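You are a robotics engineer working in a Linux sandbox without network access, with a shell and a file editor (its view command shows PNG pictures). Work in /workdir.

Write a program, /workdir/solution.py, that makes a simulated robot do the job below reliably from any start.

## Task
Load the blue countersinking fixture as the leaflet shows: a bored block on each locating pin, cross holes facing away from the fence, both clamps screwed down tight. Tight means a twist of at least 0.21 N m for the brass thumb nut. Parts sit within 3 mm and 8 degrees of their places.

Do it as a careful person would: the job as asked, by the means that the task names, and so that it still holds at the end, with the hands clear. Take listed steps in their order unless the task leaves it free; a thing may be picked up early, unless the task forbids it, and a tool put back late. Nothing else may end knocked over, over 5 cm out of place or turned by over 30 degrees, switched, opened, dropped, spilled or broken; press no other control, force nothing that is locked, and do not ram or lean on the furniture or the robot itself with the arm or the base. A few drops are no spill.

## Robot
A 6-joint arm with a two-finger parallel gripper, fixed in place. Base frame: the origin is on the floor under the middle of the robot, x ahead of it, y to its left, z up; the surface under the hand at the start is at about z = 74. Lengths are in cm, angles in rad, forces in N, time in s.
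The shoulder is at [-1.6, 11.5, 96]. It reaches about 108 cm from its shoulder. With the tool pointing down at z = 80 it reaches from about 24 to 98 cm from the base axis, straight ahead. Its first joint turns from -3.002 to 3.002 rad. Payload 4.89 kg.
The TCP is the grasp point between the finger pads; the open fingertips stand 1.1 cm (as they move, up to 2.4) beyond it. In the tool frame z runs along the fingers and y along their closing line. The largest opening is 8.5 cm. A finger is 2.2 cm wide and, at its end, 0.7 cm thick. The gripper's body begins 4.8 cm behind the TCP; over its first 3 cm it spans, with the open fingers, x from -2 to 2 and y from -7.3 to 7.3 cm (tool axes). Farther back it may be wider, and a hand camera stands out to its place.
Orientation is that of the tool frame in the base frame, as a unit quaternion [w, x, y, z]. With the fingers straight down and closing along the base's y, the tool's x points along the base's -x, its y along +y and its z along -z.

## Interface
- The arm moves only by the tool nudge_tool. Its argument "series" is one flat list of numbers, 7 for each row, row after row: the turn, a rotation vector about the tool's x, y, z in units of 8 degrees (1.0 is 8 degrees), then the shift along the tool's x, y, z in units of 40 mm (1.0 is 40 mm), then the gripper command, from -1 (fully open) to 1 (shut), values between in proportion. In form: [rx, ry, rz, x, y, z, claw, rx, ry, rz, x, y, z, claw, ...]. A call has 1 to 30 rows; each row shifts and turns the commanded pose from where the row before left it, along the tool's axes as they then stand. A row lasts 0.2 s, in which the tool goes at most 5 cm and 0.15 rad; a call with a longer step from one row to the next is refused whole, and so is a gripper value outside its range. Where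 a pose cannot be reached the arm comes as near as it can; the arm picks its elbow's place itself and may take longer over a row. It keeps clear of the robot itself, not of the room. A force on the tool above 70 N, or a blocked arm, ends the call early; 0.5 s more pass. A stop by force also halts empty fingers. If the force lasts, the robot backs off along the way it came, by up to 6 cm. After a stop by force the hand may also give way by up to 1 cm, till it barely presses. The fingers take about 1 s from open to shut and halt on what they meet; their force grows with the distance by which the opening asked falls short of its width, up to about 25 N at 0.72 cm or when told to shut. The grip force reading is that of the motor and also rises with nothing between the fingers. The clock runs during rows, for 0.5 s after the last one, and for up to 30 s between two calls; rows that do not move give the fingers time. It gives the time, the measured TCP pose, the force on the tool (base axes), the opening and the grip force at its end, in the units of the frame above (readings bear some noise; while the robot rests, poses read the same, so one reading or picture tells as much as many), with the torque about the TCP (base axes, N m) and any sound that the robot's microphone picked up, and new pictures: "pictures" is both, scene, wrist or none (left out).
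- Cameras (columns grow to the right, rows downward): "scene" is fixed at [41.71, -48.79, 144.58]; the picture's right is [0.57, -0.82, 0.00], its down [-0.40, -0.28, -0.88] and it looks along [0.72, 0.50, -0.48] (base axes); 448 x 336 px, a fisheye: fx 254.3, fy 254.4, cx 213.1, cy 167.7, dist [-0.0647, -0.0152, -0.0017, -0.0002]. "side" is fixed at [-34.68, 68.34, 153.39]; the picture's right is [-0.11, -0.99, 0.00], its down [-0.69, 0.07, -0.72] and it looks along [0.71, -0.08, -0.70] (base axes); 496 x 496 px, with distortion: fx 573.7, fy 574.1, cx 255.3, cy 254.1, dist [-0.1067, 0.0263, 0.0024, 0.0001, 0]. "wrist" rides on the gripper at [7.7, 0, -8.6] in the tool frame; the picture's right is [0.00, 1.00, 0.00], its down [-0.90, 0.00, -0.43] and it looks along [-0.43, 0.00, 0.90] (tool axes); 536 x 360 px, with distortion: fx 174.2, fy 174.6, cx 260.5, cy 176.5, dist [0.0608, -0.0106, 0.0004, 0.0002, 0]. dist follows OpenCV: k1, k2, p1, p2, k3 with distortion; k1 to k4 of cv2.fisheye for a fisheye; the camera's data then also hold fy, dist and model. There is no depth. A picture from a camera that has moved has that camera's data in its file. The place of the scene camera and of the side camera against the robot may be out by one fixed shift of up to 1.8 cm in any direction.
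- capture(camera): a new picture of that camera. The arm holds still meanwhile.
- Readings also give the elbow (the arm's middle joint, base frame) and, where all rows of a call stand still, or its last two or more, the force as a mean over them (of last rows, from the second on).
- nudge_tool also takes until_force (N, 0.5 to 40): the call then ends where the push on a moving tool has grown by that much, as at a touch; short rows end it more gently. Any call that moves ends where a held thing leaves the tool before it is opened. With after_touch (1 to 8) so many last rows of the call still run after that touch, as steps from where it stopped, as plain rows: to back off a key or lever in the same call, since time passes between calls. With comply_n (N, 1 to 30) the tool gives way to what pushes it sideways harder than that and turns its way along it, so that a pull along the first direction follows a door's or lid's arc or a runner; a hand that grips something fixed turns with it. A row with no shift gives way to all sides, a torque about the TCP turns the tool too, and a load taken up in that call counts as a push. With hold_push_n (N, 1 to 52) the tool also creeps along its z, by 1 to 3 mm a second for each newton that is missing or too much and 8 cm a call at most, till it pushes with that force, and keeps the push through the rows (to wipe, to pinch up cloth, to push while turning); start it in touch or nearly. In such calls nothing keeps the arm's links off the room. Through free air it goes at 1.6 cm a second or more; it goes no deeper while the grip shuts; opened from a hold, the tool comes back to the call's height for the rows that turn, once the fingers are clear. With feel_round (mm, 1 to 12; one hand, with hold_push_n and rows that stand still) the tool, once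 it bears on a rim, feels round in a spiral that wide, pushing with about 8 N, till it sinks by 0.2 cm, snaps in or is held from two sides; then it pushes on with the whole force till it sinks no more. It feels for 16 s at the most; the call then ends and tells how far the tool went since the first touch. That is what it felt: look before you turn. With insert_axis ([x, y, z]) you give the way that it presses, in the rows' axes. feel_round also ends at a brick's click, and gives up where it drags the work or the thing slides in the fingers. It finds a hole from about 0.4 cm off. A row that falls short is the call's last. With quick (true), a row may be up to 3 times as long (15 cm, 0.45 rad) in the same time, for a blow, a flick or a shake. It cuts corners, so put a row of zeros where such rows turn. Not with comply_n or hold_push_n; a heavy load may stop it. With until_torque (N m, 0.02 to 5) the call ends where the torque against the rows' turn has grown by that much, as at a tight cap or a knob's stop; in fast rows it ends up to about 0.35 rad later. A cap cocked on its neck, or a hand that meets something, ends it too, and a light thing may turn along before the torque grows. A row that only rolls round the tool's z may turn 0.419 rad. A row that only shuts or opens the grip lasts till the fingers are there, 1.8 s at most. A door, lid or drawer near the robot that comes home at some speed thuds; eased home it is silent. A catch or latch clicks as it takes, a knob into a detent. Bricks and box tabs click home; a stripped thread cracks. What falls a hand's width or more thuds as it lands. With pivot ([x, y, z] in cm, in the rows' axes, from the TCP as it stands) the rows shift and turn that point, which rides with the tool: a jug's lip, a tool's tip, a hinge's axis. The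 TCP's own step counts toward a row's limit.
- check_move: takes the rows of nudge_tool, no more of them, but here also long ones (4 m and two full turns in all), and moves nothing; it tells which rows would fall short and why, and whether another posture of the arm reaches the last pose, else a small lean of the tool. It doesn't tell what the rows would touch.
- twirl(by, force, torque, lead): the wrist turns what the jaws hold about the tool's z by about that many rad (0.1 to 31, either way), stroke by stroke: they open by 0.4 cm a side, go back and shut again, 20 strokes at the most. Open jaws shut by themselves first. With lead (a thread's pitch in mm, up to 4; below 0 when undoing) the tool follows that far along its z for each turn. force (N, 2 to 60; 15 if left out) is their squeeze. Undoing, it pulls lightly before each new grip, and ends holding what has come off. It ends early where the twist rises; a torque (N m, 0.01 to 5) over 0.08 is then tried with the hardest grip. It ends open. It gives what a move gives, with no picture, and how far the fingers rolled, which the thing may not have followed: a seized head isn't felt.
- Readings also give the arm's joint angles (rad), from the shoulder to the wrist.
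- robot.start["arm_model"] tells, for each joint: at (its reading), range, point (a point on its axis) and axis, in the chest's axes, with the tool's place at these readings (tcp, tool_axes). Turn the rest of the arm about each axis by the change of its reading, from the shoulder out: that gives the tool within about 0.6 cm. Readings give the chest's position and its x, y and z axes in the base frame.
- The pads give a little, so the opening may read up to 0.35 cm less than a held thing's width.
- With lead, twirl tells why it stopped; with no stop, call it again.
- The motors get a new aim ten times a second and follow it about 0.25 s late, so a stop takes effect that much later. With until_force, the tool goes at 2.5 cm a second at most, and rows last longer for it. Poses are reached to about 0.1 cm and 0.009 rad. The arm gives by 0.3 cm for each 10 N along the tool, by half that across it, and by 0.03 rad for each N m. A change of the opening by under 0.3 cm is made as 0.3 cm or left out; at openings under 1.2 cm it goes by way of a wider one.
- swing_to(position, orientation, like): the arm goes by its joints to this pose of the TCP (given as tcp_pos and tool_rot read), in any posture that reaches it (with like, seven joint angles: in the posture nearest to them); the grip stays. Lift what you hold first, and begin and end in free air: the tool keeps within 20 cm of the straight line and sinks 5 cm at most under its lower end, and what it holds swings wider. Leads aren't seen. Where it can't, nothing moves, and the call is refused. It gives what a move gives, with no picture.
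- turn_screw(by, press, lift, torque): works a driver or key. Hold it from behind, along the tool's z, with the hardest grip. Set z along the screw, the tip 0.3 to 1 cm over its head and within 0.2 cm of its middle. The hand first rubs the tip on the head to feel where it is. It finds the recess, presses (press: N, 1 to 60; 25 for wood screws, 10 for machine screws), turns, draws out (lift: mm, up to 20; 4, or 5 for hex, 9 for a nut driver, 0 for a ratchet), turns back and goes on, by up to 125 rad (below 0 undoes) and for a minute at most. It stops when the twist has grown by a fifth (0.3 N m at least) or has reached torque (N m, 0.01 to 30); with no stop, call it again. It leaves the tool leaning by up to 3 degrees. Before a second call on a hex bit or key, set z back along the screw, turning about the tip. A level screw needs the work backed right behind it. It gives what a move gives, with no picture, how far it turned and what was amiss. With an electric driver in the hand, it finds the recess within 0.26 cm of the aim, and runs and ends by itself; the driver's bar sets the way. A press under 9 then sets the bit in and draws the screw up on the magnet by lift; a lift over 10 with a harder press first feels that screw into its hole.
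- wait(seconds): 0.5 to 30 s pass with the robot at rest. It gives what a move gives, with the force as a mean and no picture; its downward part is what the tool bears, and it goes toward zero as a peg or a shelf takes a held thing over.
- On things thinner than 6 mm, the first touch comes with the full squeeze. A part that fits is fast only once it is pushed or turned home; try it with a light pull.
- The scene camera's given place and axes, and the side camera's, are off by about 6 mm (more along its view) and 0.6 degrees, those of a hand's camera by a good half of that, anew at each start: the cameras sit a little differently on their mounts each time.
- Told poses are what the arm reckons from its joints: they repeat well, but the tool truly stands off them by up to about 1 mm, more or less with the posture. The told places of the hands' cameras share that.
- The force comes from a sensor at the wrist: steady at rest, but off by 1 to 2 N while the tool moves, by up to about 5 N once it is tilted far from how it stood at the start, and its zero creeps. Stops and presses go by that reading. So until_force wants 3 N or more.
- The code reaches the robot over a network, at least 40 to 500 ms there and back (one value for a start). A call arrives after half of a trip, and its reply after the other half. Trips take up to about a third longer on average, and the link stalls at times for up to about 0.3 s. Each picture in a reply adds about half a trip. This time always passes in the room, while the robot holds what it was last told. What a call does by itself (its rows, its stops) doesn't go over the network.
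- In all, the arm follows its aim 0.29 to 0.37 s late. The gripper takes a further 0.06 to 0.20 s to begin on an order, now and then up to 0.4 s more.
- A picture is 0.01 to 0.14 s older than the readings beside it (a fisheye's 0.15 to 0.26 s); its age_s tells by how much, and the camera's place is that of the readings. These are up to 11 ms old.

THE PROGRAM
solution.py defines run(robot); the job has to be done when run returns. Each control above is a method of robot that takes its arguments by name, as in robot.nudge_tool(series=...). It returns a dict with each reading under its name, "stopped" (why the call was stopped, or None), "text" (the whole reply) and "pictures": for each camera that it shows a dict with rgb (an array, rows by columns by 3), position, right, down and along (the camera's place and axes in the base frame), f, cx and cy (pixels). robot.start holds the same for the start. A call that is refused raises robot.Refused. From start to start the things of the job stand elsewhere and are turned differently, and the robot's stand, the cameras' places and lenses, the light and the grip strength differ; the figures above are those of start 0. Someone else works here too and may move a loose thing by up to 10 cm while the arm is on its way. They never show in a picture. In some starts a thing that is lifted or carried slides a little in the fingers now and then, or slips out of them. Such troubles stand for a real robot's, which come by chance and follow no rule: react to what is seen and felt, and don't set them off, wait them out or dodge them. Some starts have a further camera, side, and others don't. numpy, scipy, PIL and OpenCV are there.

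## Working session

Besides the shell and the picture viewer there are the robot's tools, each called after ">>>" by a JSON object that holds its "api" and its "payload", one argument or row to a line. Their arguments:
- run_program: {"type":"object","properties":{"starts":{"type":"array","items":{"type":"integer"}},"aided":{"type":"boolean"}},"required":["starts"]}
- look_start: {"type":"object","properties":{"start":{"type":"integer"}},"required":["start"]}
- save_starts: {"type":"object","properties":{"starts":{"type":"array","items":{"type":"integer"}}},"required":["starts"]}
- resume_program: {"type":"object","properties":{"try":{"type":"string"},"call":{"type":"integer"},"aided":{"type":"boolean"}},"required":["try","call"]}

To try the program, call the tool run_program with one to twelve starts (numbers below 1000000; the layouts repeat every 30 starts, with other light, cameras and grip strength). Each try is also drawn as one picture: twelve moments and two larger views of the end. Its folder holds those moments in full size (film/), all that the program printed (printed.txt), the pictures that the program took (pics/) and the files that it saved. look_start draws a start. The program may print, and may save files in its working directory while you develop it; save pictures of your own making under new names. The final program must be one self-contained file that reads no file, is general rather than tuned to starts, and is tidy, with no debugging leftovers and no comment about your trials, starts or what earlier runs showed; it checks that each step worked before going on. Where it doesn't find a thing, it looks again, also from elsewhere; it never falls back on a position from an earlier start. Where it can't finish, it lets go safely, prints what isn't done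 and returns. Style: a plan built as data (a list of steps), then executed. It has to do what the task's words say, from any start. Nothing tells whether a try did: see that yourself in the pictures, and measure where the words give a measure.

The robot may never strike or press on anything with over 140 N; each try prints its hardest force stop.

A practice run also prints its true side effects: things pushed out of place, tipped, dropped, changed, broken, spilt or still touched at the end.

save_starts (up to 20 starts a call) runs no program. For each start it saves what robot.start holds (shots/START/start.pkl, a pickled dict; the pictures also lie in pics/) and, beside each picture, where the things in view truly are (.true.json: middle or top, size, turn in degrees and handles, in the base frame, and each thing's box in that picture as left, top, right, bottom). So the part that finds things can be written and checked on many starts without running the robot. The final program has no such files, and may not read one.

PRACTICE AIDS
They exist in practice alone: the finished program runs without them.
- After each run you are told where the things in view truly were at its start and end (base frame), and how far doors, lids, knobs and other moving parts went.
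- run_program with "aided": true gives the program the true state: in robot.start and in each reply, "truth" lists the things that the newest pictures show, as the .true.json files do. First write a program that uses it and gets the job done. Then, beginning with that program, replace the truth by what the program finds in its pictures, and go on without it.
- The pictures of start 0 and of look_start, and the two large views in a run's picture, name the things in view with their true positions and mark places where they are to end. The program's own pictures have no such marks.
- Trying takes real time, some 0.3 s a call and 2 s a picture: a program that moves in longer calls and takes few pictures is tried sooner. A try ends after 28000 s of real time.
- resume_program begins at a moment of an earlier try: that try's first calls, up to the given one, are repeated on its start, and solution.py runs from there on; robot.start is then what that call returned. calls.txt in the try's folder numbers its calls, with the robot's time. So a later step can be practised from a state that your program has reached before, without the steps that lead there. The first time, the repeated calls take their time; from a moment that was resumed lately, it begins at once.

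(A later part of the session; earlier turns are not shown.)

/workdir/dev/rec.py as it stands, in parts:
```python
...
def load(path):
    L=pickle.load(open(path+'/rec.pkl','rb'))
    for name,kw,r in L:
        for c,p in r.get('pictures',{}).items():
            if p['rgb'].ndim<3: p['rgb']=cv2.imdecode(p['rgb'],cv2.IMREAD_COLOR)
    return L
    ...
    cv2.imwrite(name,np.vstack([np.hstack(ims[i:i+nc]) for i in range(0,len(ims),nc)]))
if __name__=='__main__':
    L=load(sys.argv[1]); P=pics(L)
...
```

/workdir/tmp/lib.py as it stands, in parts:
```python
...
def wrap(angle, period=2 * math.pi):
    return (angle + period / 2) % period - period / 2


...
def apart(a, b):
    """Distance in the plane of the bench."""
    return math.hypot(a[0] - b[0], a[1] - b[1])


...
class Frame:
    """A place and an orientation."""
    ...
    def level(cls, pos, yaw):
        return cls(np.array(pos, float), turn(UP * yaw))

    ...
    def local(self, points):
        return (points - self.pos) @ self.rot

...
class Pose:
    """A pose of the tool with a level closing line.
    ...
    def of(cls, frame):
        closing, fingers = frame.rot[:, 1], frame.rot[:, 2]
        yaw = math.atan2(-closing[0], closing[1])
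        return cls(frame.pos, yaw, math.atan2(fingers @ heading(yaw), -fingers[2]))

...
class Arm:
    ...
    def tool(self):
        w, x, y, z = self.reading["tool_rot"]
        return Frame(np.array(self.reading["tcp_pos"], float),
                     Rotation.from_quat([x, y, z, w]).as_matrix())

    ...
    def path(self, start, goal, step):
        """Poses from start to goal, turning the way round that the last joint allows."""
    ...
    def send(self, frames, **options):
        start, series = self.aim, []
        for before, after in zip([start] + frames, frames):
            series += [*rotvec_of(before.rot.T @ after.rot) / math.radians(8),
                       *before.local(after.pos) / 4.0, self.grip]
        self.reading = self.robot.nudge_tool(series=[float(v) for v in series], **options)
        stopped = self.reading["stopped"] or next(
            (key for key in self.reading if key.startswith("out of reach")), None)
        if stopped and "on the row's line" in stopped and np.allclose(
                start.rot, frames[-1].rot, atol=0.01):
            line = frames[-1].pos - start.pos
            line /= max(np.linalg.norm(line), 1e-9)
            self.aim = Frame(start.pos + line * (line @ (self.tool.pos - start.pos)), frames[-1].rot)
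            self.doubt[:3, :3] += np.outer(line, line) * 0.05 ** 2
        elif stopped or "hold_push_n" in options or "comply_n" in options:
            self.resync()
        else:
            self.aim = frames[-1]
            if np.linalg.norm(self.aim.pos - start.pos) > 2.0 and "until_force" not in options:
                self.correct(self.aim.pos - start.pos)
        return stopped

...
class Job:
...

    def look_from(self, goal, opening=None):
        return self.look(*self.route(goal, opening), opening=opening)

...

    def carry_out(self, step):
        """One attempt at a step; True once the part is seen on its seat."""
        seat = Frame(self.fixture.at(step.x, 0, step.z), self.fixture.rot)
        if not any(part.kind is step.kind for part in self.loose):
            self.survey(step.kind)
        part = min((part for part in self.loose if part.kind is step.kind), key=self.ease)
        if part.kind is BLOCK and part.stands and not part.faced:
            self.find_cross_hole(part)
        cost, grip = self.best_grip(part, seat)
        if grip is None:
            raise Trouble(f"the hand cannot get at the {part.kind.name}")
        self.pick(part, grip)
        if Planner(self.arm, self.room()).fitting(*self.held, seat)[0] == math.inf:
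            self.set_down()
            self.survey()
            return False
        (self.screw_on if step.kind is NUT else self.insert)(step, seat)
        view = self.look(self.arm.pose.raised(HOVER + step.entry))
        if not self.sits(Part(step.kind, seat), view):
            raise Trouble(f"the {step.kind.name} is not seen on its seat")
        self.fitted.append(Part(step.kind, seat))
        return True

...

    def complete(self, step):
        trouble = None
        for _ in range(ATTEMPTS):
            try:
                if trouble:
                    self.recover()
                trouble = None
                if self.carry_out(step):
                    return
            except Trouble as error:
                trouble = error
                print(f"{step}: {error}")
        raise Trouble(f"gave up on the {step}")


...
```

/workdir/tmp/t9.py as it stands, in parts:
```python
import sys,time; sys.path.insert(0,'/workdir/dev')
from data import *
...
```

View /workdir/tmp/m.png

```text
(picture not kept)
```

```bash
cd /workdir; cat > dev/recorder.py <<'E'


# ---- practice only
import pickle as _pickle, time as _time, sys as _sys, builtins as _b
_run = run
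_LOG = []
class _Recorder:
    def __init__(s, robot):
        s._r, s.start, s.Refused, s.log = robot, robot.start, robot.Refused, [("start", {}, s._strip(robot.start))]
    def _strip(s, r):
        r = dict(r)
        r["pictures"] = {c: dict(p, rgb=cv2.imencode(".png", np.asarray(p["rgb"]))[1]) for c, p in (r.get("pictures") or {}).items() if c == "wrist"}
        return r
    def __getattr__(s, name):
        def call(**kw):
            r = getattr(s._r, name)(**kw)
            f, stack, job, step = _sys._getframe(1), [], None, None
            while f:
                if isinstance(f.f_locals.get("self"), Job):
                    job = f.f_locals["self"]; stack.append(f.f_code.co_name)
                    if isinstance(f.f_locals.get("step"), Step): step = f.f_locals["step"]
                f = f.f_back
            d = s._strip(r); d["_stack"] = stack[::-1]; d["_step"] = str(step)
            if job is not None and job.fixture is not None:
                d["_fix"] = (job.fixture.pos, job.fixture.yaw); d["_mount"] = job.mount
                d["_held"] = job.held and (job.held[0].kind.name, job.held[1].tool.pos, job.held[1].tool.rot)
            s.log.append((name, kw, d))
            return r
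        return call
def print(*a):
    _b.print(f"[{len(_REC.log) - 1}]", *[str(x)[:150] for x in a])
def run(robot):
    global _REC
    _REC = _Recorder(robot)
    try:
        _run(_REC)
    finally:
        _pickle.dump(_REC.log, open("rec.pkl", "wb"))
        _b.print("cpu", round(_time.process_time()))
E
cat > dev/log.py <<'E'
"""python3 dev/log.py RUN first last : one line a call"""
import sys,pickle,math; sys.path[:0]=['/workdir/tmp','/workdir/dev']
from lib import *
def tool(r):
    w,x,y,z=r['tool_rot']; return Frame(np.array(r['tcp_pos']),Rotation.from_quat([x,y,z,w]).as_matrix())
def fm(v,n=2): return '('+' '.join(f'{x:.{n}f}' for x in v)+')'
SK=('complete','carry_out','go','look','look_from')
def line(i,n,k,r):
    if 'tcp_pos' not in r: return f'{i} {n}'
    T=tool(r); p=Pose.of(T); f=Frame.level(*r['_fix']) if '_fix' in r else Frame.level([0,0,0],0)
    st=r.get('stopped') or ''; st=st.replace('stopped in row','row').replace('the force on the tool changed by as much as was asked','FORCE').split('; the commanded')[0][:110]
    oor=[str(v)[:70] for kk,v in r.items() if kk.startswith('out of reach')]
    heard=[l for l in r['text'].split('\n') if 'heard' in l or 'sound' in l]
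    near=[t for t in r.get('truth') or [] if apart(t['centre'],T.pos)<4 and 'tilt' in t]
    near=sorted(near,key=lambda t:np.linalg.norm(t['centre']-T.pos))[:1]
    tr=[f"{t['name'][-6:]}{fm(f.local(np.array(t['centre'])),1)} y{math.degrees(wrap(math.radians(t['yaw'])-f.yaw)):.0f} t{t['tilt']}" for t in near]
    return f"{i} {r['t']:.0f}s {'.'.join(s for s in r.get('_stack',[]) if s not in SK)} {fm(f.local(T.pos))} y{math.degrees(wrap(p.yaw-f.yaw)):.0f} l{math.degrees(p.lean):.0f} w{r['width']:.2f} F{fm(r['force'],0)} Tz{r['torque'][2]:.2f} {'P ' if r['pictures'] else ''}{st} {' '.join(oor+heard+tr)}"
if __name__=='__main__':
    L=pickle.load(open(f'/workdir/runs/{sys.argv[1]}/rec.pkl','rb')); last=None
    for i in range(int(sys.argv[2]),min(len(L),int(sys.argv[3])+1)):
        if L[i][2].get('_step')!=last: last=L[i][2].get('_step'); print('--',last)
        print(line(i,*L[i]))
E
cat > build.sh <<'E'
cd /workdir; cat src/*.py > tmp/lib.py; cat src/*.py dev/recorder.py > solution.py; python3 -c "import solution"; python3 -m pyflakes tmp/lib.py 2>/dev/null; wc -l tmp/lib.py
E
sh build.sh
```

```text
1426 tmp/lib.py
```

>>> {"api": "run_program", "payload": {
  "starts": [0,1,6,7,10,12],
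  "aided": true
}}

```text
start 0: the program ran to its end; ended at 830 s after 231 calls; force stops 0; side effects: cs block2 is still touched; picture: runs/012_start0/film.png
truly, at the start (base frame, cm): locating pin middle [55.9, 51.2, 76.0], turned -109.0 degrees; bored steel block middle [24.0, 88.9, 75.8], turned 87.0 degrees; locating pin middle [23.3, 73.3, 76.0], turned -13.0 degrees; bored steel block middle [17.2, 63.7, 75.8], turned -22.0 degrees; locating pin middle [43.7, 72.7, 75.2], turned -41.0 degrees; bored steel block middle [23.7, 52.0, 75.8], turned 51.0 degrees; locating pin middle [10.8, 77.8, 76.0], turned 125.0 degrees; bored steel block middle [32.7, 81.7, 75.8], turned -160.0 degrees; bridge clamp middle [75.6, 54.1, 75.0], turned -108.0 degrees; thick washer middle [63.5, 55.7, 74.2], turned 41.0 degrees; bridge clamp middle [40.6, 33.1, 75.0], turned 41.0 degrees; thick washer middle [28.8, 43.1, 74.2], turned -170.0 degrees; brass thumb nut middle [56.5, 62.1, 74.8], turned 36.0 degrees; brass thumb nut middle [51.8, 37.3, 74.8], turned -20.0 degrees; locating pin stand middle [30.9, 54.9, 75.0], turned -45.0 degrees
truly, at the end (base frame, cm): locating pin middle [37.1, 66.4, 76.7], turned -36.0 degrees; bored steel block middle [24.0, 88.9, 75.8], turned 87.0 degrees; locating pin middle [42.4, 61.1, 76.7], turned -93.0 degrees; bored steel block middle [32.3, 71.3, 78.8], turned -45.0 degrees; locating pin middle [47.2, 56.3, 76.7], turned -79.0 degrees; bored steel block middle [32.3, 71.4, 82.4], turned -45.0 degrees; locating pin middle [32.3, 71.3, 76.7], turned 40.0 degrees; bored steel block middle [32.7, 81.7, 75.8], turned -160.0 degrees; bridge clamp middle [75.6, 54.1, 75.0], turned -108.0 degrees; thick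 washer middle [63.5, 55.7, 74.2], turned 41.0 degrees; bridge clamp middle [40.6, 33.1, 75.0], turned 41.0 degrees; thick washer middle [28.8, 43.1, 74.2], turned -170.0 degrees; brass thumb nut middle [56.5, 62.1, 74.8], turned 36.0 degrees; brass thumb nut middle [51.8, 37.3, 74.8], turned -20.0 degrees; locating pin stand middle [30.9, 54.9, 75.0], turned -45.0 degrees; fixture leaflet middle [56.8, 83.2, 87.3], turned -45.0 degrees
[65] locating pin at +10.6 cm: the arm was stopped: stopped in row 5: the held thing left the tool; the commanded pose is now the measured one
[104] bored block at -10.6 cm: the bored block is not seen on its seat
[117] bored block at -10.6 cm: the arm was stopped: stopped in row 3: the force on the tool changed by as much as was asked; the commanded pose now lies on 
[136] bored block at -10.6 cm: the arm was stopped: stopped in row 3: the force on the tool changed by as much as was asked; the commanded pose now lies on 
[155] bored block at -10.6 cm: the arm was stopped: stopped in row 3: the force on the tool changed by as much as was asked; the commanded pose now lies on 
[174] bored block at -10.6 cm: the arm was stopped: stopped in row 3: the force on the tool changed by as much as was asked; the commanded pose now lies on 
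[193] bored block at -10.6 cm: the arm was stopped: stopped in row 3: the force on the tool changed by as much as was asked; the commanded pose now lies on 
[212] bored block at -10.6 cm: the arm was stopped: stopped in row 3: the force on the tool changed by as much as was asked; the commanded pose now lies on 
[231] bored block at -10.6 cm: the arm was stopped: stopped in row 3: the force on the tool changed by as much as was asked; the commanded pose now lies on 
[231] Stopped: gave up on the bored block at -10.6 cm. Not done: bored block at -10.6 cm, bored block at -3.8 cm, bored block at +3.8 cm, bored block at +10
cpu 123

start 1: the program crashed; ended at 664 s after 209 calls; force stops 0; side effects: cs nut1 is still touched; picture: runs/012_start1/film.png
truly, at the start (base frame, cm): locating pin middle [33.9, 59.4, 76.0], turned 118.0 degrees; bored steel block middle [22.2, 89.1, 75.8], turned 104.0 degrees; locating pin middle [11.2, 81.5, 76.0], turned -43.0 degrees; bored steel block middle [29.5, 84.1, 75.8], turned 139.0 degrees; locating pin middle [4.5, 67.4, 76.0], turned 40.0 degrees; bored steel block middle [6.0, 78.2, 75.8], turned 42.0 degrees; locating pin middle [43.8, 68.2, 76.0], turned 85.0 degrees; bored steel block middle [35.2, 79.2, 75.8], turned -92.0 degrees; bridge clamp middle [40.5, 45.5, 75.0], turned -47.0 degrees; thick washer middle [52.0, 58.7, 74.2], turned -79.0 degrees; bridge clamp middle [42.7, 53.6, 75.0], turned 21.0 degrees; thick washer middle [25.1, 47.9, 74.2], turned 68.0 degrees; brass thumb nut middle [47.9, 62.6, 74.8], turned -13.0 degrees; brass thumb nut middle [35.3, 53.9, 74.8], turned -129.0 degrees; locating pin stand middle [23.8, 62.0, 75.0], turned -45.0 degrees
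truly, at the end (base frame, cm): locating pin middle [30.0, 73.5, 76.7], turned 177.0 degrees; bored steel block middle [25.2, 78.4, 78.8], turned -45.0 degrees; locating pin middle [35.4, 68.2, 76.7], turned -135.0 degrees; bored steel block middle [35.4, 68.2, 78.8], turned -45.0 degrees; locating pin middle [25.2, 78.4, 76.7], turned -52.0 degrees; bored steel block middle [30.0, 73.6, 78.8], turned -45.0 degrees; locating pin middle [40.2, 63.4, 76.7], turned 143.0 degrees; bored steel block middle [40.2, 63.4, 78.8], turned -45.0 degrees; bridge clamp middle [27.7, 76.0, 80.8], turned -45.0 degrees; thick washer middle [37.7, 65.8, 82.0], turned -79.0 degrees; bridge clamp middle [37.8, 65.8, 80.8], turned -45.0 degrees; thick washer middle [27.5, 75.9, 82.0], turned 113.0 degrees; brass thumb nut middle [47.9, 62.6, 74.8], turned -13.0 degrees; brass thumb nut middle [27.6, 75.9, 83.1], turned 55.0 degrees; locating pin stand middle [23.8, 62.0, 75.0], turned -45.0 degrees; fixture leaflet middle [45.8, 90.6, 87.3], turned -46.0 degrees
[89] bored block at +3.8 cm: the bored block is no longer where it was
[99] bored block at +3.8 cm: the bored block is no longer where it was
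cpu 50
Traceback (most recent call last):
  File "solution.py", line 1462, in run
    _run(_REC)
    ~~~~^^^^^^
  File "solution.py", line 1422, in run
    job.complete(steps[0])
    ~~~~~~~~~~~~^^^^^^^^^^
  File "solution.py", line 1407, in complete
    if self.carry_out(step):
       ~~~~~~~~~~~~~~^^^^^^
  File "solution.py", line 1382, in carry_out
    (self.screw_on if step.kind is NUT else self.insert)(step, seat)
    ~~~~~~~~~~~~~~~~~~~~~~~~~~~~~~~~~~~~~~~~~~~~~~~~~~~~^^^^^^^^^^^^
  File "solution.py", line 1345, in screw_on
    stopped = self.roll(seat.pos, 0.9, 0.03, until_torque=TIGHTEN_TO)
  File "solution.py", line 1317, in roll
    return self.arm.send([Frame(centre + r @ (start.pos - centre), r @ start.rot) for r in turns], **options)
           ~~~~~~~~~~~~~^^^^^^^^^^^^^^^^^^^^^^^^^^^^^^^^^^^^^^^^^^^^^^^^^^^^^^^^^^^^^^^^^^^^^^^^^^^^^^^^^^^^^
  File "solution.py", line 310, in send
    self.reading = self.robot.nudge_tool(series=[float(v) for v in series], **options)
                   ~~~~~~~~~~~~~~~~~~~~~^^^^^^^^^^^^^^^^^^^^^^^^^^^^^^^^^^^^^^^^^^^^^^
  File "solution.py", line 1442, in call
    r = getattr(s._r, name)(**kw)
Refused: series must be a list of 7 to 210 entries

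start 6: the program crashed; ended at 759 s after 224 calls; force stops 0; side effects: cs nut0 is still touched; picture: runs/012_start6/film.png
truly, at the start (base frame, cm): locating pin middle [12.6, 80.8, 76.0], turned -26.0 degrees; bored steel block middle [25.1, 46.0, 75.8], turned -149.0 degrees; locating pin middle [48.3, 47.1, 76.0], turned -42.0 degrees; bored steel block middle [12.3, 58.8, 75.8], turned -130.0 degrees; locating pin middle [37.0, 77.2, 76.0], turned 162.0 degrees; bored steel block middle [11.2, 68.7, 75.8], turned -154.0 degrees; locating pin middle [39.1, 48.8, 76.0], turned -112.0 degrees; bored steel block middle [16.4, 50.8, 75.8], turned -110.0 degrees; bridge clamp middle [33.4, 47.5, 75.0], turned -52.0 degrees; thick washer middle [50.6, 68.9, 74.2], turned 45.0 degrees; bridge clamp middle [50.0, 76.6, 75.0], turned 78.0 degrees; thick washer middle [49.7, 55.9, 74.2], turned -95.0 degrees; brass thumb nut middle [56.6, 59.6, 74.8], turned -128.0 degrees; brass thumb nut middle [61.3, 67.5, 74.8], turned 5.0 degrees; locating pin stand middle [33.0, 55.7, 75.0], turned 0.0 degrees
truly, at the end (base frame, cm): locating pin middle [43.6, 68.2, 76.7], turned 34.0 degrees; bored steel block middle [29.1, 68.2, 78.8], turned 0.0 degrees; locating pin middle [36.8, 68.2, 76.7], turned 56.0 degrees; bored steel block middle [36.8, 68.1, 78.8], turned 0.0 degrees; locating pin middle [22.4, 68.2, 76.7], turned 135.0 degrees; bored steel block middle [43.6, 68.2, 78.8], turned 0.0 degrees; locating pin middle [29.2, 68.2, 76.7], turned -10.0 degrees; bored steel block middle [22.4, 68.2, 78.8], turned 0.0 degrees; bridge clamp middle [40.2, 68.3, 80.8], turned 0.0 degrees; thick washer middle [40.3, 68.2, 82.0], turned -136.0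 degrees; bridge clamp middle [25.8, 68.2, 80.8], turned 0.0 degrees; thick washer middle [25.8, 68.3, 82.0], turned 8.0 degrees; brass thumb nut middle [25.8, 68.2, 83.1], turned 15.0 degrees; brass thumb nut middle [61.3, 67.5, 74.8], turned 5.0 degrees; locating pin stand middle [33.0, 55.7, 75.0], turned 0.0 degrees; fixture leaflet middle [32.5, 94.0, 87.3], turned -1.0 degrees
[20] locating pin at -10.6 cm: the locating pin is no longer where it was
[40] locating pin at -3.8 cm: the arm was stopped: stopped in row 4: the held thing left the tool; the commanded pose is now the measured one
cpu 132
Traceback (most recent call last):
  File "solution.py", line 1462, in run
    _run(_REC)
    ~~~~^^^^^^
  File "solution.py", line 1422, in run
    job.complete(steps[0])
    ~~~~~~~~~~~~^^^^^^^^^^
  File "solution.py", line 1407, in complete
    if self.carry_out(step):
       ~~~~~~~~~~~~~~^^^^^^
  File "solution.py", line 1382, in carry_out
    (self.screw_on if step.kind is NUT else self.insert)(step, seat)
    ~~~~~~~~~~~~~~~~~~~~~~~~~~~~~~~~~~~~~~~~~~~~~~~~~~~~^^^^^^^^^^^^
  File "solution.py", line 1345, in screw_on
    stopped = self.roll(seat.pos, 0.9, 0.03, until_torque=TIGHTEN_TO)
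  File "solution.py", line 1317, in roll
    return self.arm.send([Frame(centre + r @ (start.pos - centre), r @ start.rot) for r in turns], **options)
           ~~~~~~~~~~~~~^^^^^^^^^^^^^^^^^^^^^^^^^^^^^^^^^^^^^^^^^^^^^^^^^^^^^^^^^^^^^^^^^^^^^^^^^^^^^^^^^^^^^
  File "solution.py", line 310, in send
    self.reading = self.robot.nudge_tool(series=[float(v) for v in series], **options)
                   ~~~~~~~~~~~~~~~~~~~~~^^^^^^^^^^^^^^^^^^^^^^^^^^^^^^^^^^^^^^^^^^^^^^
  File "solution.py", line 1442, in call
    r = getattr(s._r, name)(**kw)
Refused: series must be a list of 7 to 210 entries

start 7: the program crashed; ended at 658 s after 203 calls; force stops 0; side effects: cs nut0 is still touched; picture: runs/012_start7/film.png
truly, at the start (base frame, cm): locating pin middle [33.4, 46.6, 76.0], turned 92.0 degrees; bored steel block middle [7.4, 77.6, 75.8], turned 125.0 degrees; locating pin middle [41.7, 49.4, 76.0], turned 155.0 degrees; bored steel block middle [11.8, 65.0, 75.8], turned 138.0 degrees; locating pin middle [6.3, 63.4, 76.0], turned -133.0 degrees; bored steel block middle [-4.7, 84.6, 75.8], turned 131.0 degrees; locating pin middle [-0.2, 77.9, 76.0], turned -110.0 degrees; bored steel block middle [31.6, 58.2, 75.8], turned 121.0 degrees; bridge clamp middle [14.0, 81.5, 75.0], turned -105.0 degrees; thick washer middle [30.5, 41.3, 74.2], turned 145.0 degrees; bridge clamp middle [26.7, 53.6, 75.0], turned -8.0 degrees; thick washer middle [52.7, 63.0, 74.2], turned -138.0 degrees; brass thumb nut middle [16.9, 59.2, 74.8], turned -35.0 degrees; brass thumb nut middle [33.4, 79.0, 74.8], turned -158.0 degrees; locating pin stand middle [20.3, 65.5, 75.0], turned -45.0 degrees
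truly, at the end (base frame, cm): locating pin middle [21.6, 81.8, 76.7], turned 36.0 degrees; bored steel block middle [31.8, 71.8, 78.8], turned -45.0 degrees; locating pin middle [26.4, 77.1, 76.7], turned -149.0 degrees; bored steel block middle [21.6, 81.8, 78.8], turned -45.0 degrees; locating pin middle [36.6, 66.9, 76.7], turned 146.0 degrees; bored steel block middle [26.4, 77.1, 78.8], turned -45.0 degrees; locating pin middle [31.8, 71.7, 76.7], turned 141.0 degrees; bored steel block middle [36.6, 66.8, 78.8], turned -44.0 degrees; bridge clamp middle [34.2, 69.3, 80.8], turned -45.0 degrees; thick washer middle [34.2, 69.3, 82.0], turned 83.0 degrees; bridge clamp middle [24.0, 79.4, 80.8], turned -45.0 degrees; thick washer middle [24.0, 79.4, 82.0], turned -78.0 degrees; brass thumb nut middle [24.0, 79.5, 83.1], turned 103.0 degrees; brass thumb nut middle [33.4, 79.0, 74.8], turned -158.0 degrees; locating pin stand middle [20.3, 65.5, 75.0], turned -45.0 degrees; fixture leaflet middle [49.1, 87.2, 87.3], turned -48.0 degrees
[76] bored block at -3.8 cm: the bored block was not gripped
cpu 42
Traceback (most recent call last):
  File "solution.py", line 1462, in run
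    _run(_REC)
    ~~~~^^^^^^
  File "solution.py", line 1422, in run
    job.complete(steps[0])
    ~~~~~~~~~~~~^^^^^^^^^^
  File "solution.py", line 1407, in complete
    if self.carry_out(step):
       ~~~~~~~~~~~~~~^^^^^^
  File "solution.py", line 1382, in carry_out
    (self.screw_on if step.kind is NUT else self.insert)(step, seat)
    ~~~~~~~~~~~~~~~~~~~~~~~~~~~~~~~~~~~~~~~~~~~~~~~~~~~~^^^^^^^^^^^^
  File "solution.py", line 1345, in screw_on
    stopped = self.roll(seat.pos, 0.9, 0.03, until_torque=TIGHTEN_TO)
  File "solution.py", line 1317, in roll
    return self.arm.send([Frame(centre + r @ (start.pos - centre), r @ start.rot) for r in turns], **options)
           ~~~~~~~~~~~~~^^^^^^^^^^^^^^^^^^^^^^^^^^^^^^^^^^^^^^^^^^^^^^^^^^^^^^^^^^^^^^^^^^^^^^^^^^^^^^^^^^^^^
  File "solution.py", line 310, in send
    self.reading = self.robot.nudge_tool(series=[float(v) for v in series], **options)
                   ~~~~~~~~~~~~~~~~~~~~~^^^^^^^^^^^^^^^^^^^^^^^^^^^^^^^^^^^^^^^^^^^^^^
  File "solution.py", line 1442, in call
    r = getattr(s._r, name)(**kw)
Refused: series must be a list of 7 to 210 entries

start 10: the program ran to its end; ended at 610 s after 192 calls; force stops 0; side effects: none; picture: runs/012_start10/film.png
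truly, at the start (base frame, cm): locating pin middle [32.4, 92.5, 76.0], turned 152.0 degrees; bored steel block middle [25.4, 89.6, 75.8], turned -80.0 degrees; locating pin middle [0.0, 81.1, 76.0], turned -15.0 degrees; bored steel block middle [20.0, 83.7, 75.8], turned 156.0 degrees; locating pin middle [40.1, 79.0, 76.0], turned -163.0 degrees; bored steel block middle [17.3, 77.0, 75.8], turned 33.0 degrees; locating pin middle [48.9, 75.7, 76.0], turned -129.0 degrees; bored steel block middle [40.2, 50.0, 75.8], turned 131.0 degrees; bridge clamp middle [9.1, 72.0, 75.0], turned 48.0 degrees; thick washer middle [55.0, 59.5, 74.2], turned -176.0 degrees; bridge clamp middle [47.0, 47.7, 75.0], turned -170.0 degrees; thick washer middle [29.9, 53.0, 74.2], turned -98.0 degrees; brass thumb nut middle [46.0, 54.9, 74.8], turned 51.0 degrees; brass thumb nut middle [61.5, 63.2, 74.8], turned -151.0 degrees; locating pin stand middle [27.4, 65.5, 75.0], turned -45.0 degrees
truly, at the end (base frame, cm): locating pin middle [43.7, 66.9, 76.7], turned -175.0 degrees; bored steel block middle [38.9, 71.7, 78.8], turned -45.0 degrees; locating pin middle [28.7, 81.9, 76.7], turned -118.0 degrees; bored steel block middle [43.7, 66.8, 78.8], turned -45.0 degrees; locating pin middle [38.9, 71.7, 76.7], turned 135.0 degrees; bored steel block middle [28.7, 81.9, 78.8], turned -44.0 degrees; locating pin middle [33.5, 77.1, 76.7], turned -85.0 degrees; bored steel block middle [33.5, 77.1, 78.8], turned -45.0 degrees; bridge clamp middle [41.3, 69.2, 80.8], turned -45.0 degrees; thick washer middle [55.0, 59.5, 74.2], turned -176.0 degrees; bridge clamp middle [31.1, 79.4, 80.8], turned 135.0 degrees; thick washer middle [29.9, 53.0, 74.2], turned -98.0 degrees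; brass thumb nut middle [46.0, 54.9, 74.8], turned 51.0 degrees; brass thumb nut middle [61.5, 63.2, 74.8], turned -151.0 degrees; black air plug middle [7.8, 102.0, 74.7], turned 135.0 degrees; black air line middle [-2.4, 95.1, 74.3]
[104] clamp at +7.2 cm: the clamp is not seen on its seat
[118] clamp at +7.2 cm: the hand cannot get at the clamp
[140] clamp at +7.2 cm: no loose clamp is in sight
[148] clamp at +7.2 cm: the hand cannot get at the clamp
[162] clamp at +7.2 cm: the hand cannot get at the clamp
[170] clamp at +7.2 cm: the hand cannot get at the clamp
[178] clamp at +7.2 cm: the hand cannot get at the clamp
[192] clamp at +7.2 cm: the hand cannot get at the clamp
[192] Stopped: gave up on the clamp at +7.2 cm. Not done: clamp at +7.2 cm, washer at -7.2 cm, washer at +7.2 cm, thumb nut at -7.2 cm, thumb nut at +7.2 cm
cpu 63

start 12: the program ran to its end; ended at 525 s after 131 calls; force stops 0; side effects: none; picture: runs/012_start12/film.png
truly, at the start (base frame, cm): locating pin middle [15.3, 97.2, 76.0], turned 57.0 degrees; bored steel block middle [8.8, 73.7, 75.8], turned 73.0 degrees; locating pin middle [24.7, 39.3, 76.0], turned -44.0 degrees; bored steel block middle [0.2, 72.4, 75.8], turned -68.0 degrees; locating pin middle [33.2, 37.6, 76.0], turned 32.0 degrees; bored steel block middle [1.9, 83.0, 75.8], turned -25.0 degrees; locating pin middle [37.1, 66.8, 76.0], turned -160.0 degrees; bored steel block middle [20.7, 86.7, 75.8], turned -10.0 degrees; bridge clamp middle [27.1, 79.1, 75.0], turned -170.0 degrees; thick washer middle [26.2, 45.1, 74.2], turned 54.0 degrees; bridge clamp middle [33.1, 47.0, 75.0], turned -19.0 degrees; thick washer middle [46.0, 60.2, 74.2], turned -2.0 degrees; brass thumb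 nut middle [40.3, 48.9, 74.8], turned 154.0 degrees; brass thumb nut middle [29.4, 58.5, 74.8], turned 111.0 degrees; steel axle middle [60.6, 16.1, 78.4], turned -45.0 degrees; flanged bush middle [65.5, 23.1, 76.3], turned -45.0 degrees
truly, at the end (base frame, cm): locating pin middle [13.6, 84.6, 75.2], turned -63.0 degrees; bored steel block middle [8.8, 73.7, 75.8], turned 73.0 degrees; locating pin middle [18.1, 78.3, 76.7], turned -74.0 degrees; bored steel block middle [0.2, 72.4, 75.8], turned -68.0 degrees; locating pin middle [22.9, 73.6, 76.7], turned 92.0 degrees; bored steel block middle [1.9, 83.0, 75.8], turned -25.0 degrees; locating pin middle [37.1, 66.8, 76.0], turned -160.0 degrees; bored steel block middle [20.7, 86.7, 75.8], turned -10.0 degrees; bridge clamp middle [27.1, 79.1, 75.0], turned -170.0 degrees; thick washer middle [26.2, 45.1, 74.2], turned 54.0 degrees; bridge clamp middle [33.1, 47.0, 75.0], turned -19.0 degrees; thick washer middle [46.0, 60.2, 74.2], turned -2.0 degrees; brass thumb nut middle [40.3, 48.9, 74.8], turned 154.0 degrees; brass thumb nut middle [29.4, 58.5, 74.8], turned 111.0 degrees; black air plug middle [-2.8, 98.5, 74.7], turned 135.0 degrees; locating pin stand middle [16.8, 62.0, 75.0], turned -45.0 degrees
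[35] locating pin at -3.8 cm: the locating pin does not go on
[48] locating pin at -3.8 cm: the arm was stopped: stopped in row 3: the force on the tool changed by as much as was asked; the commanded pose now lies on 
[65] locating pin at -3.8 cm: the arm was stopped: stopped in row 3: the force on the tool changed by as much as was asked; the commanded pose now lies on 
[82] locating pin at -3.8 cm: the arm was stopped: stopped in row 3: the force on the tool changed by as much as was asked; the commanded pose now lies on 
[85] locating pin at -3.8 cm: the arm was stopped: stopped in row 8: the held thing left the tool; the commanded pose is now the measured one
[98] locating pin at -3.8 cm: the arm was stopped: stopped in row 3: the force on the tool changed by as much as was asked; the commanded pose now lies on 
[115] locating pin at -3.8 cm: the arm was stopped: stopped in row 3: the force on the tool changed by as much as was asked; the commanded pose now lies on 
[131] locating pin at -3.8 cm: the arm was stopped: stopped in row 5: the held thing left the tool; the commanded pose is now the measured one
[131] Stopped: gave up on the locating pin at -3.8 cm. Not done: locating pin at -3.8 cm, locating pin at +3.8 cm, locating pin at +10.6 cm, bored block at 
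cpu 151
```

```bash
cd /workdir && wc -l src/*.py dev/*.py && cat src/10_head.py src/20_arm.py
```

```text
  159 src/10_head.py
  183 src/20_arm.py
  195 src/30_camera.py
  282 src/40_parts.py
  180 src/50_plan.py
  427 src/60_job.py
   47 dev/ba0.py
   41 dev/base.py
   38 dev/base2.py
   34 dev/cam.py
   75 dev/collect.py
   19 dev/data.py
   22 dev/log.py
   27 dev/meas.py
   25 dev/rec.py
   39 dev/recorder.py
   13 dev/sheet.py
   24 dev/x1.py
   17 dev/x2.py
   27 dev/x3.py
   15 dev/xbase.py
 1889 total
"""Load the countersinking fixture: pins, blocks, clamps, washers, thumb nuts.

Everything is found with the wrist camera, whose mount is first calibrated on
the four holes of the fixture.  Lengths are in cm, angles in rad, forces in N.
"""
import itertools
import math
from dataclasses import dataclass, replace
from functools import cached_property, lru_cache

import cv2
import numpy as np
from scipy.optimize import least_squares
from scipy.spatial.transform import Rotation

UP = np.array([0.0, 0.0, 1.0])
BENCH_GUESS = 74.0

# The fixture's frame lies on the bench under its middle: x along the holes, y toward the fence.
HOLES_X = (-10.6, -3.8, 3.8, 10.6)
STUDS_X = (-7.2, 7.2)
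HOLE_RADIUS = 0.5
PLATE_TOP = 2.2
STUD_TOP = 9.2


class Trouble(Exception):
    """An attempt went wrong."""


# --------------------------------------------------------------------------- geometry

def wrap(angle, period=2 * math.pi):
    return (angle + period / 2) % period - period / 2


def heading(yaw):
    return np.array([math.cos(yaw), math.sin(yaw), 0.0])


def turn(rotvec):
    return Rotation.from_rotvec(rotvec).as_matrix()


def rotvec_of(matrix):
    return Rotation.from_matrix(matrix).as_rotvec()


def apart(a, b):
    """Distance in the plane of the bench."""
    return math.hypot(a[0] - b[0], a[1] - b[1])


def box(x0, x1, y0, y1, z0, z1):
    return np.array(list(itertools.product((x0, x1), (y0, y1), (z0, z1))))


def ring(radius, z, count=24):
    angles = np.arange(count) * 2 * math.pi / count
    return np.c_[radius * np.cos(angles), radius * np.sin(angles), np.full(count, z)]


def lathe(*profile):
    """A round solid from (radius, z) pairs."""
    return np.concatenate([ring(radius, z) for radius, z in profile])


def disc(radius):
    """A round mask; the radius is in cells."""
    rows, columns = np.ogrid[-int(radius):int(radius) + 1, -int(radius):int(radius) + 1]
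    return (np.hypot(rows, columns) <= radius + 0.3).astype(np.uint8)


def paint(mask, pixels, value=1):
    """Fill the convex hull of some pixels."""
    hull = cv2.convexHull(np.round(pixels * 8).astype(np.int32))
    cv2.fillConvexPoly(mask, hull, value, shift=3)


def grid(centre, across, up, half_across, half_up, step):
    """Points of a plane patch as a picture: columns run along `across`, rows along `up`."""
    a = np.arange(-round(half_across / step), round(half_across / step) + 1) * step
    b = np.arange(-round(half_up / step), round(half_up / step) + 1) * step
    return centre + a[None, :, None] * across + b[:, None, None] * up


def level_grid(centre, half, step):
    return grid(centre, heading(0), heading(math.pi / 2), half, half, step)


@dataclass(frozen=True)
class Frame:
    """A place and an orientation."""
    pos: np.ndarray
    rot: np.ndarray

    @classmethod
    def level(cls, pos, yaw):
        return cls(np.array(pos, float), turn(UP * yaw))

    @property
    def yaw(self):
        return math.atan2(self.rot[1, 0], self.rot[0, 0])

    @property
    def tilt(self):
        return math.acos(np.clip(self.rot[2, 2], -1, 1))

    def at(self, x, y, z):
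        return self.world(np.array([x, y, z], float))

    def world(self, points):
        return points @ self.rot.T + self.pos

    def local(self, points):
        return (points - self.pos) @ self.rot

    def times(self, other):
        return Frame(self.world(other.pos), self.rot @ other.rot)

    def inverse(self):
        return Frame(-self.pos @ self.rot, self.rot.T)

    def moved(self, step):
        """Shifted by step[:3] and turned about its own origin by step[3:]."""
        return Frame(self.pos + step[:3], turn(step[3:]) @ self.rot)


@dataclass(frozen=True)
class Pose:
    """A pose of the tool with a level closing line.

    The wrist camera looks toward `yaw`; `lean` swings the fingers that way.
    """
    pos: np.ndarray
    yaw: float
    lean: float = 0.0

    @classmethod
    def of(cls, frame):
        closing, fingers = frame.rot[:, 1], frame.rot[:, 2]
        yaw = math.atan2(-closing[0], closing[1])
        return cls(frame.pos, yaw, math.atan2(fingers @ heading(yaw), -fingers[2]))

    @cached_property
    def frame(self):
        ahead, sin, cos = heading(self.yaw), math.sin(self.lean), math.cos(self.lean)
        axes = -cos * ahead - sin * UP, heading(self.yaw + math.pi / 2), sin * ahead - cos * UP
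        return Frame(self.pos, np.array(axes).T)

    def shifted(self, by):
        return replace(self, pos=self.pos + by)

    def raised(self, by):
        return self.shifted(UP * by)

    def at_height(self, z):
        return self.raised(z - self.pos[2])


# --------------------------------------------------------------------------- arm and hand

FULL_OPENING = 8.5


def fingertip(opening):
    """How far the fingertips stand beyond the TCP; the fingers swing on parallel links."""
    return math.sqrt(5.715 ** 2 - (opening / 2 - 0.65) ** 2) - 3.31


def finger_solids(opening):
    """The two fingers as convex solids in the tool frame."""
    y, z = opening / 2, fingertip(opening)
    right = [box(-1.1, 1.1, y, y + 0.75, z - 3.9, z),
             box(-0.8, 0.8, y + 0.7, y + 1.45, z - 3.9, z - 0.7),
             np.r_[box(-1.4, 1.4, y, y + 1.5, z - 4.0, z - 3.8),
                   box(-1.9, 1.9, y, y + 3.2, z - 5.6, z - 4.6)],
             np.r_[box(-1.4, 1.4, y + 1.6, y + 3.2, z - 5.6, z - 4.6),
                   box(-1.4, 1.4, 5.4, 7.1, -9.6, -7.4)],
             np.r_[box(-1.95, 1.95, y, y + 1.5, z - 5.6, z - 4.6),
                   box(-1.95, 1.95, 0.6, 2.0, -8.6, -7.4)]]
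    return right + [solid * [1, -1, 1] for solid in right]


PALM = np.r_[box(-1.9, 1.9, -2.3, 2.3, -6.0, -5.4), ring(4.2, -8.6, 12)]
BODY = [PALM, np.r_[ring(4.2, -8.6, 12), ring(4.6, -15, 12)], np.r_[ring(4.6, -15, 12), ring(5.5, -28, 12)],
        box(-5.4, 0, -2.5, 2.5, -13, -8), box(4, 10.1, -1.6, 1.6, -12, -8.1)]


def filled(solids, spacing):
    """Points all over some convex solids."""
    points = np.concatenate([np.linspace(a, b, math.ceil(np.linalg.norm(b - a) / spacing) + 2)
                             for solid in solids for a, b in itertools.combinations(solid, 2)])
    points = np.concatenate([*solids, points])
    return points[np.unique(np.round(points / spacing), axis=0, return_index=True)[1]]


@lru_cache(maxsize=None)
def hand_points(*openings):
    """Points of the hand in the tool frame, with its fingers at each of the openings."""
    fingers = [solid for opening in openings for solid in finger_solids(opening)]
    return np.concatenate([*fingers, filled(fingers, 0.6), body_points()])


@lru_cache(maxsize=None)
def body_points():
    return filled(BODY, 1.5)


class Arm:
    """Moves the tool in the base frame.

    The robot takes steps relative to its commanded pose, which it never tells.  That pose is
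    tracked here, and a small Kalman filter corrects it from the readings.
    """
    REACH_NOISE = np.array([0.045] * 3 + [0.0035] * 3)

    def __init__(self, robot):
        self.robot = robot
        self.reading = robot.start
        self.grip = -1.0
        model = robot.start["arm_model"]
        point, axis = np.array(model["point"]), np.array(model["axis"])
        self.base = point[0] + robot.start["chest position"]
        self.stretch = sum(np.linalg.norm(np.cross(b - a, axis[1]))
                           for a, b in ((point[1], point[3]), (point[3], point[4])))
        self.side_offset = (point[6] - point[0]) @ axis[1]
        self.wrist_link = abs((point[6] - point[4]) @ axis[5])
        self.tool_length = abs((model["tcp"] - point[5]) @ axis[6])
        self.resync()

    @property
    def tool(self):
        w, x, y, z = self.reading["tool_rot"]
        return Frame(np.array(self.reading["tcp_pos"], float),
                     Rotation.from_quat([x, y, z, w]).as_matrix())

    @property
    def opening(self):
        return self.reading["width"]

    @property
    def pose(self):
        """The commanded pose."""
        return Pose.of(self.aim)

    def resync(self):
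        self.aim = self.tool
        self.doubt = np.diag(self.REACH_NOISE ** 2)

    def bearing(self, pose):
        """The first joint's angle at a pose, and the wrist's place from the shoulder."""
        wrist = pose.pos - self.tool_length * pose.frame.rot[:, 2] - self.base
        radius = max(math.hypot(*wrist[:2]), self.side_offset)
        return math.atan2(wrist[1], wrist[0]) - math.asin(self.side_offset / radius), wrist

    def roll(self, pose):
        return wrap(pose.yaw - self.bearing(pose)[0])

    def can_reach(self, pose):
        bearing, wrist = self.bearing(pose)
        rot = pose.frame.rot
        link = np.cross(rot[:, 2], heading(bearing + math.pi / 2))
        link /= np.linalg.norm(link)
        forearm_end = wrist - self.wrist_link * link
        distance = math.hypot(forearm_end @ heading(bearing), forearm_end[2])
        last_joint = math.atan2(rot[:, 1] @ link, -rot[:, 0] @ link)
        return (24 < distance < self.stretch - 0.6 and abs(last_joint) < 2.9 and abs(bearing) < 1.8
                and self.base[2] + forearm_end[2] > BENCH_GUESS + 15)

    def within_reach(self, pose):
        """The pose, drawn in toward the robot as far as it has to be."""
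        inward = -heading(math.atan2(*(pose.pos - self.base)[1::-1]))
        nearer = (pose.shifted(inward * by) for by in range(30))
        return next(filter(self.can_reach, nearer), pose)

    def path(self, start, goal, step):
        """Poses from start to goal, turning the way round that the last joint allows."""
        swing = wrap(self.bearing(goal)[0] - self.bearing(start)[0])
        by_yaw = swing + self.roll(goal) - self.roll(start)
        by_lean = goal.lean - start.lean
        count = math.ceil(max(np.linalg.norm(goal.pos - start.pos) / step,
                              math.hypot(by_yaw, by_lean) / 0.135, 1e-6))
        return [Pose(start.pos + share * (goal.pos - start.pos), start.yaw + share * by_yaw,
                     start.lean + share * by_lean) for share in np.arange(1, count + 1) / count]

    def move(self, *goals, step=4.0, opening=None, rest=0, picture=False, **options):
        """Go from goal to goal in straight lines; returns why the move stopped early, or None."""
        if opening is not None:
            self.grip = float(np.clip(1 - 2 * opening / FULL_OPENING, -1, 1))
        poses = [self.pose]
        for goal in goals:
            poses += poses[-1:] * (len(poses) > 1) + self.path(poses[-1], goal, step)
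        frames = [pose.frame for pose in poses[1:]] or [self.aim]
        frames += frames[-1:] * rest
        while frames:
            chunk, frames = frames[:30], frames[30:]
            if picture and not frames:
                options["pictures"] = "wrist"
            stopped = self.send(chunk, **options)
            if stopped:
                return stopped
        return None

    def send(self, frames, **options):
        start, series = self.aim, []
        for before, after in zip([start] + frames, frames):
            series += [*rotvec_of(before.rot.T @ after.rot) / math.radians(8),
                       *before.local(after.pos) / 4.0, self.grip]
        self.reading = self.robot.nudge_tool(series=[float(v) for v in series], **options)
        stopped = self.reading["stopped"] or next(
            (key for key in self.reading if key.startswith("out of reach")), None)
        if stopped and "on the row's line" in stopped and np.allclose(
                start.rot, frames[-1].rot, atol=0.01):
            line = frames[-1].pos - start.pos
            line /= max(np.linalg.norm(line), 1e-9)
            self.aim = Frame(start.pos + line * (line @ (self.tool.pos - start.pos)), frames[-1].rot)
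            self.doubt[:3, :3] += np.outer(line, line) * 0.05 ** 2
        elif stopped or "hold_push_n" in options or "comply_n" in options:
            self.resync()
        else:
            self.aim = frames[-1]
            if np.linalg.norm(self.aim.pos - start.pos) > 2.0 and "until_force" not in options:
                self.correct(self.aim.pos - start.pos)
        return stopped

    def correct(self, way):
        """Learn from where a free move ended how the commanded pose differs from the tracked one."""
        spread = np.eye(6)
        spread[:3, 3:] = np.cross(np.eye(3), way).T
        self.doubt = spread @ self.doubt @ spread.T + np.diag((self.REACH_NOISE / 30) ** 2)
        tool = self.tool
        miss = np.r_[tool.pos - self.aim.pos, rotvec_of(tool.rot @ self.aim.rot.T)]
        noise = np.diag(self.REACH_NOISE ** 2)
        if miss @ np.linalg.solve(self.doubt + noise, miss) > 60:
            self.resync()
            return
        gain = self.doubt @ np.linalg.inv(self.doubt + noise)
        change = gain @ miss
        self.aim = Frame(self.aim.pos + change[:3], turn(change[3:]) @ self.aim.rot)
        self.doubt -= gain @ self.doubt
```

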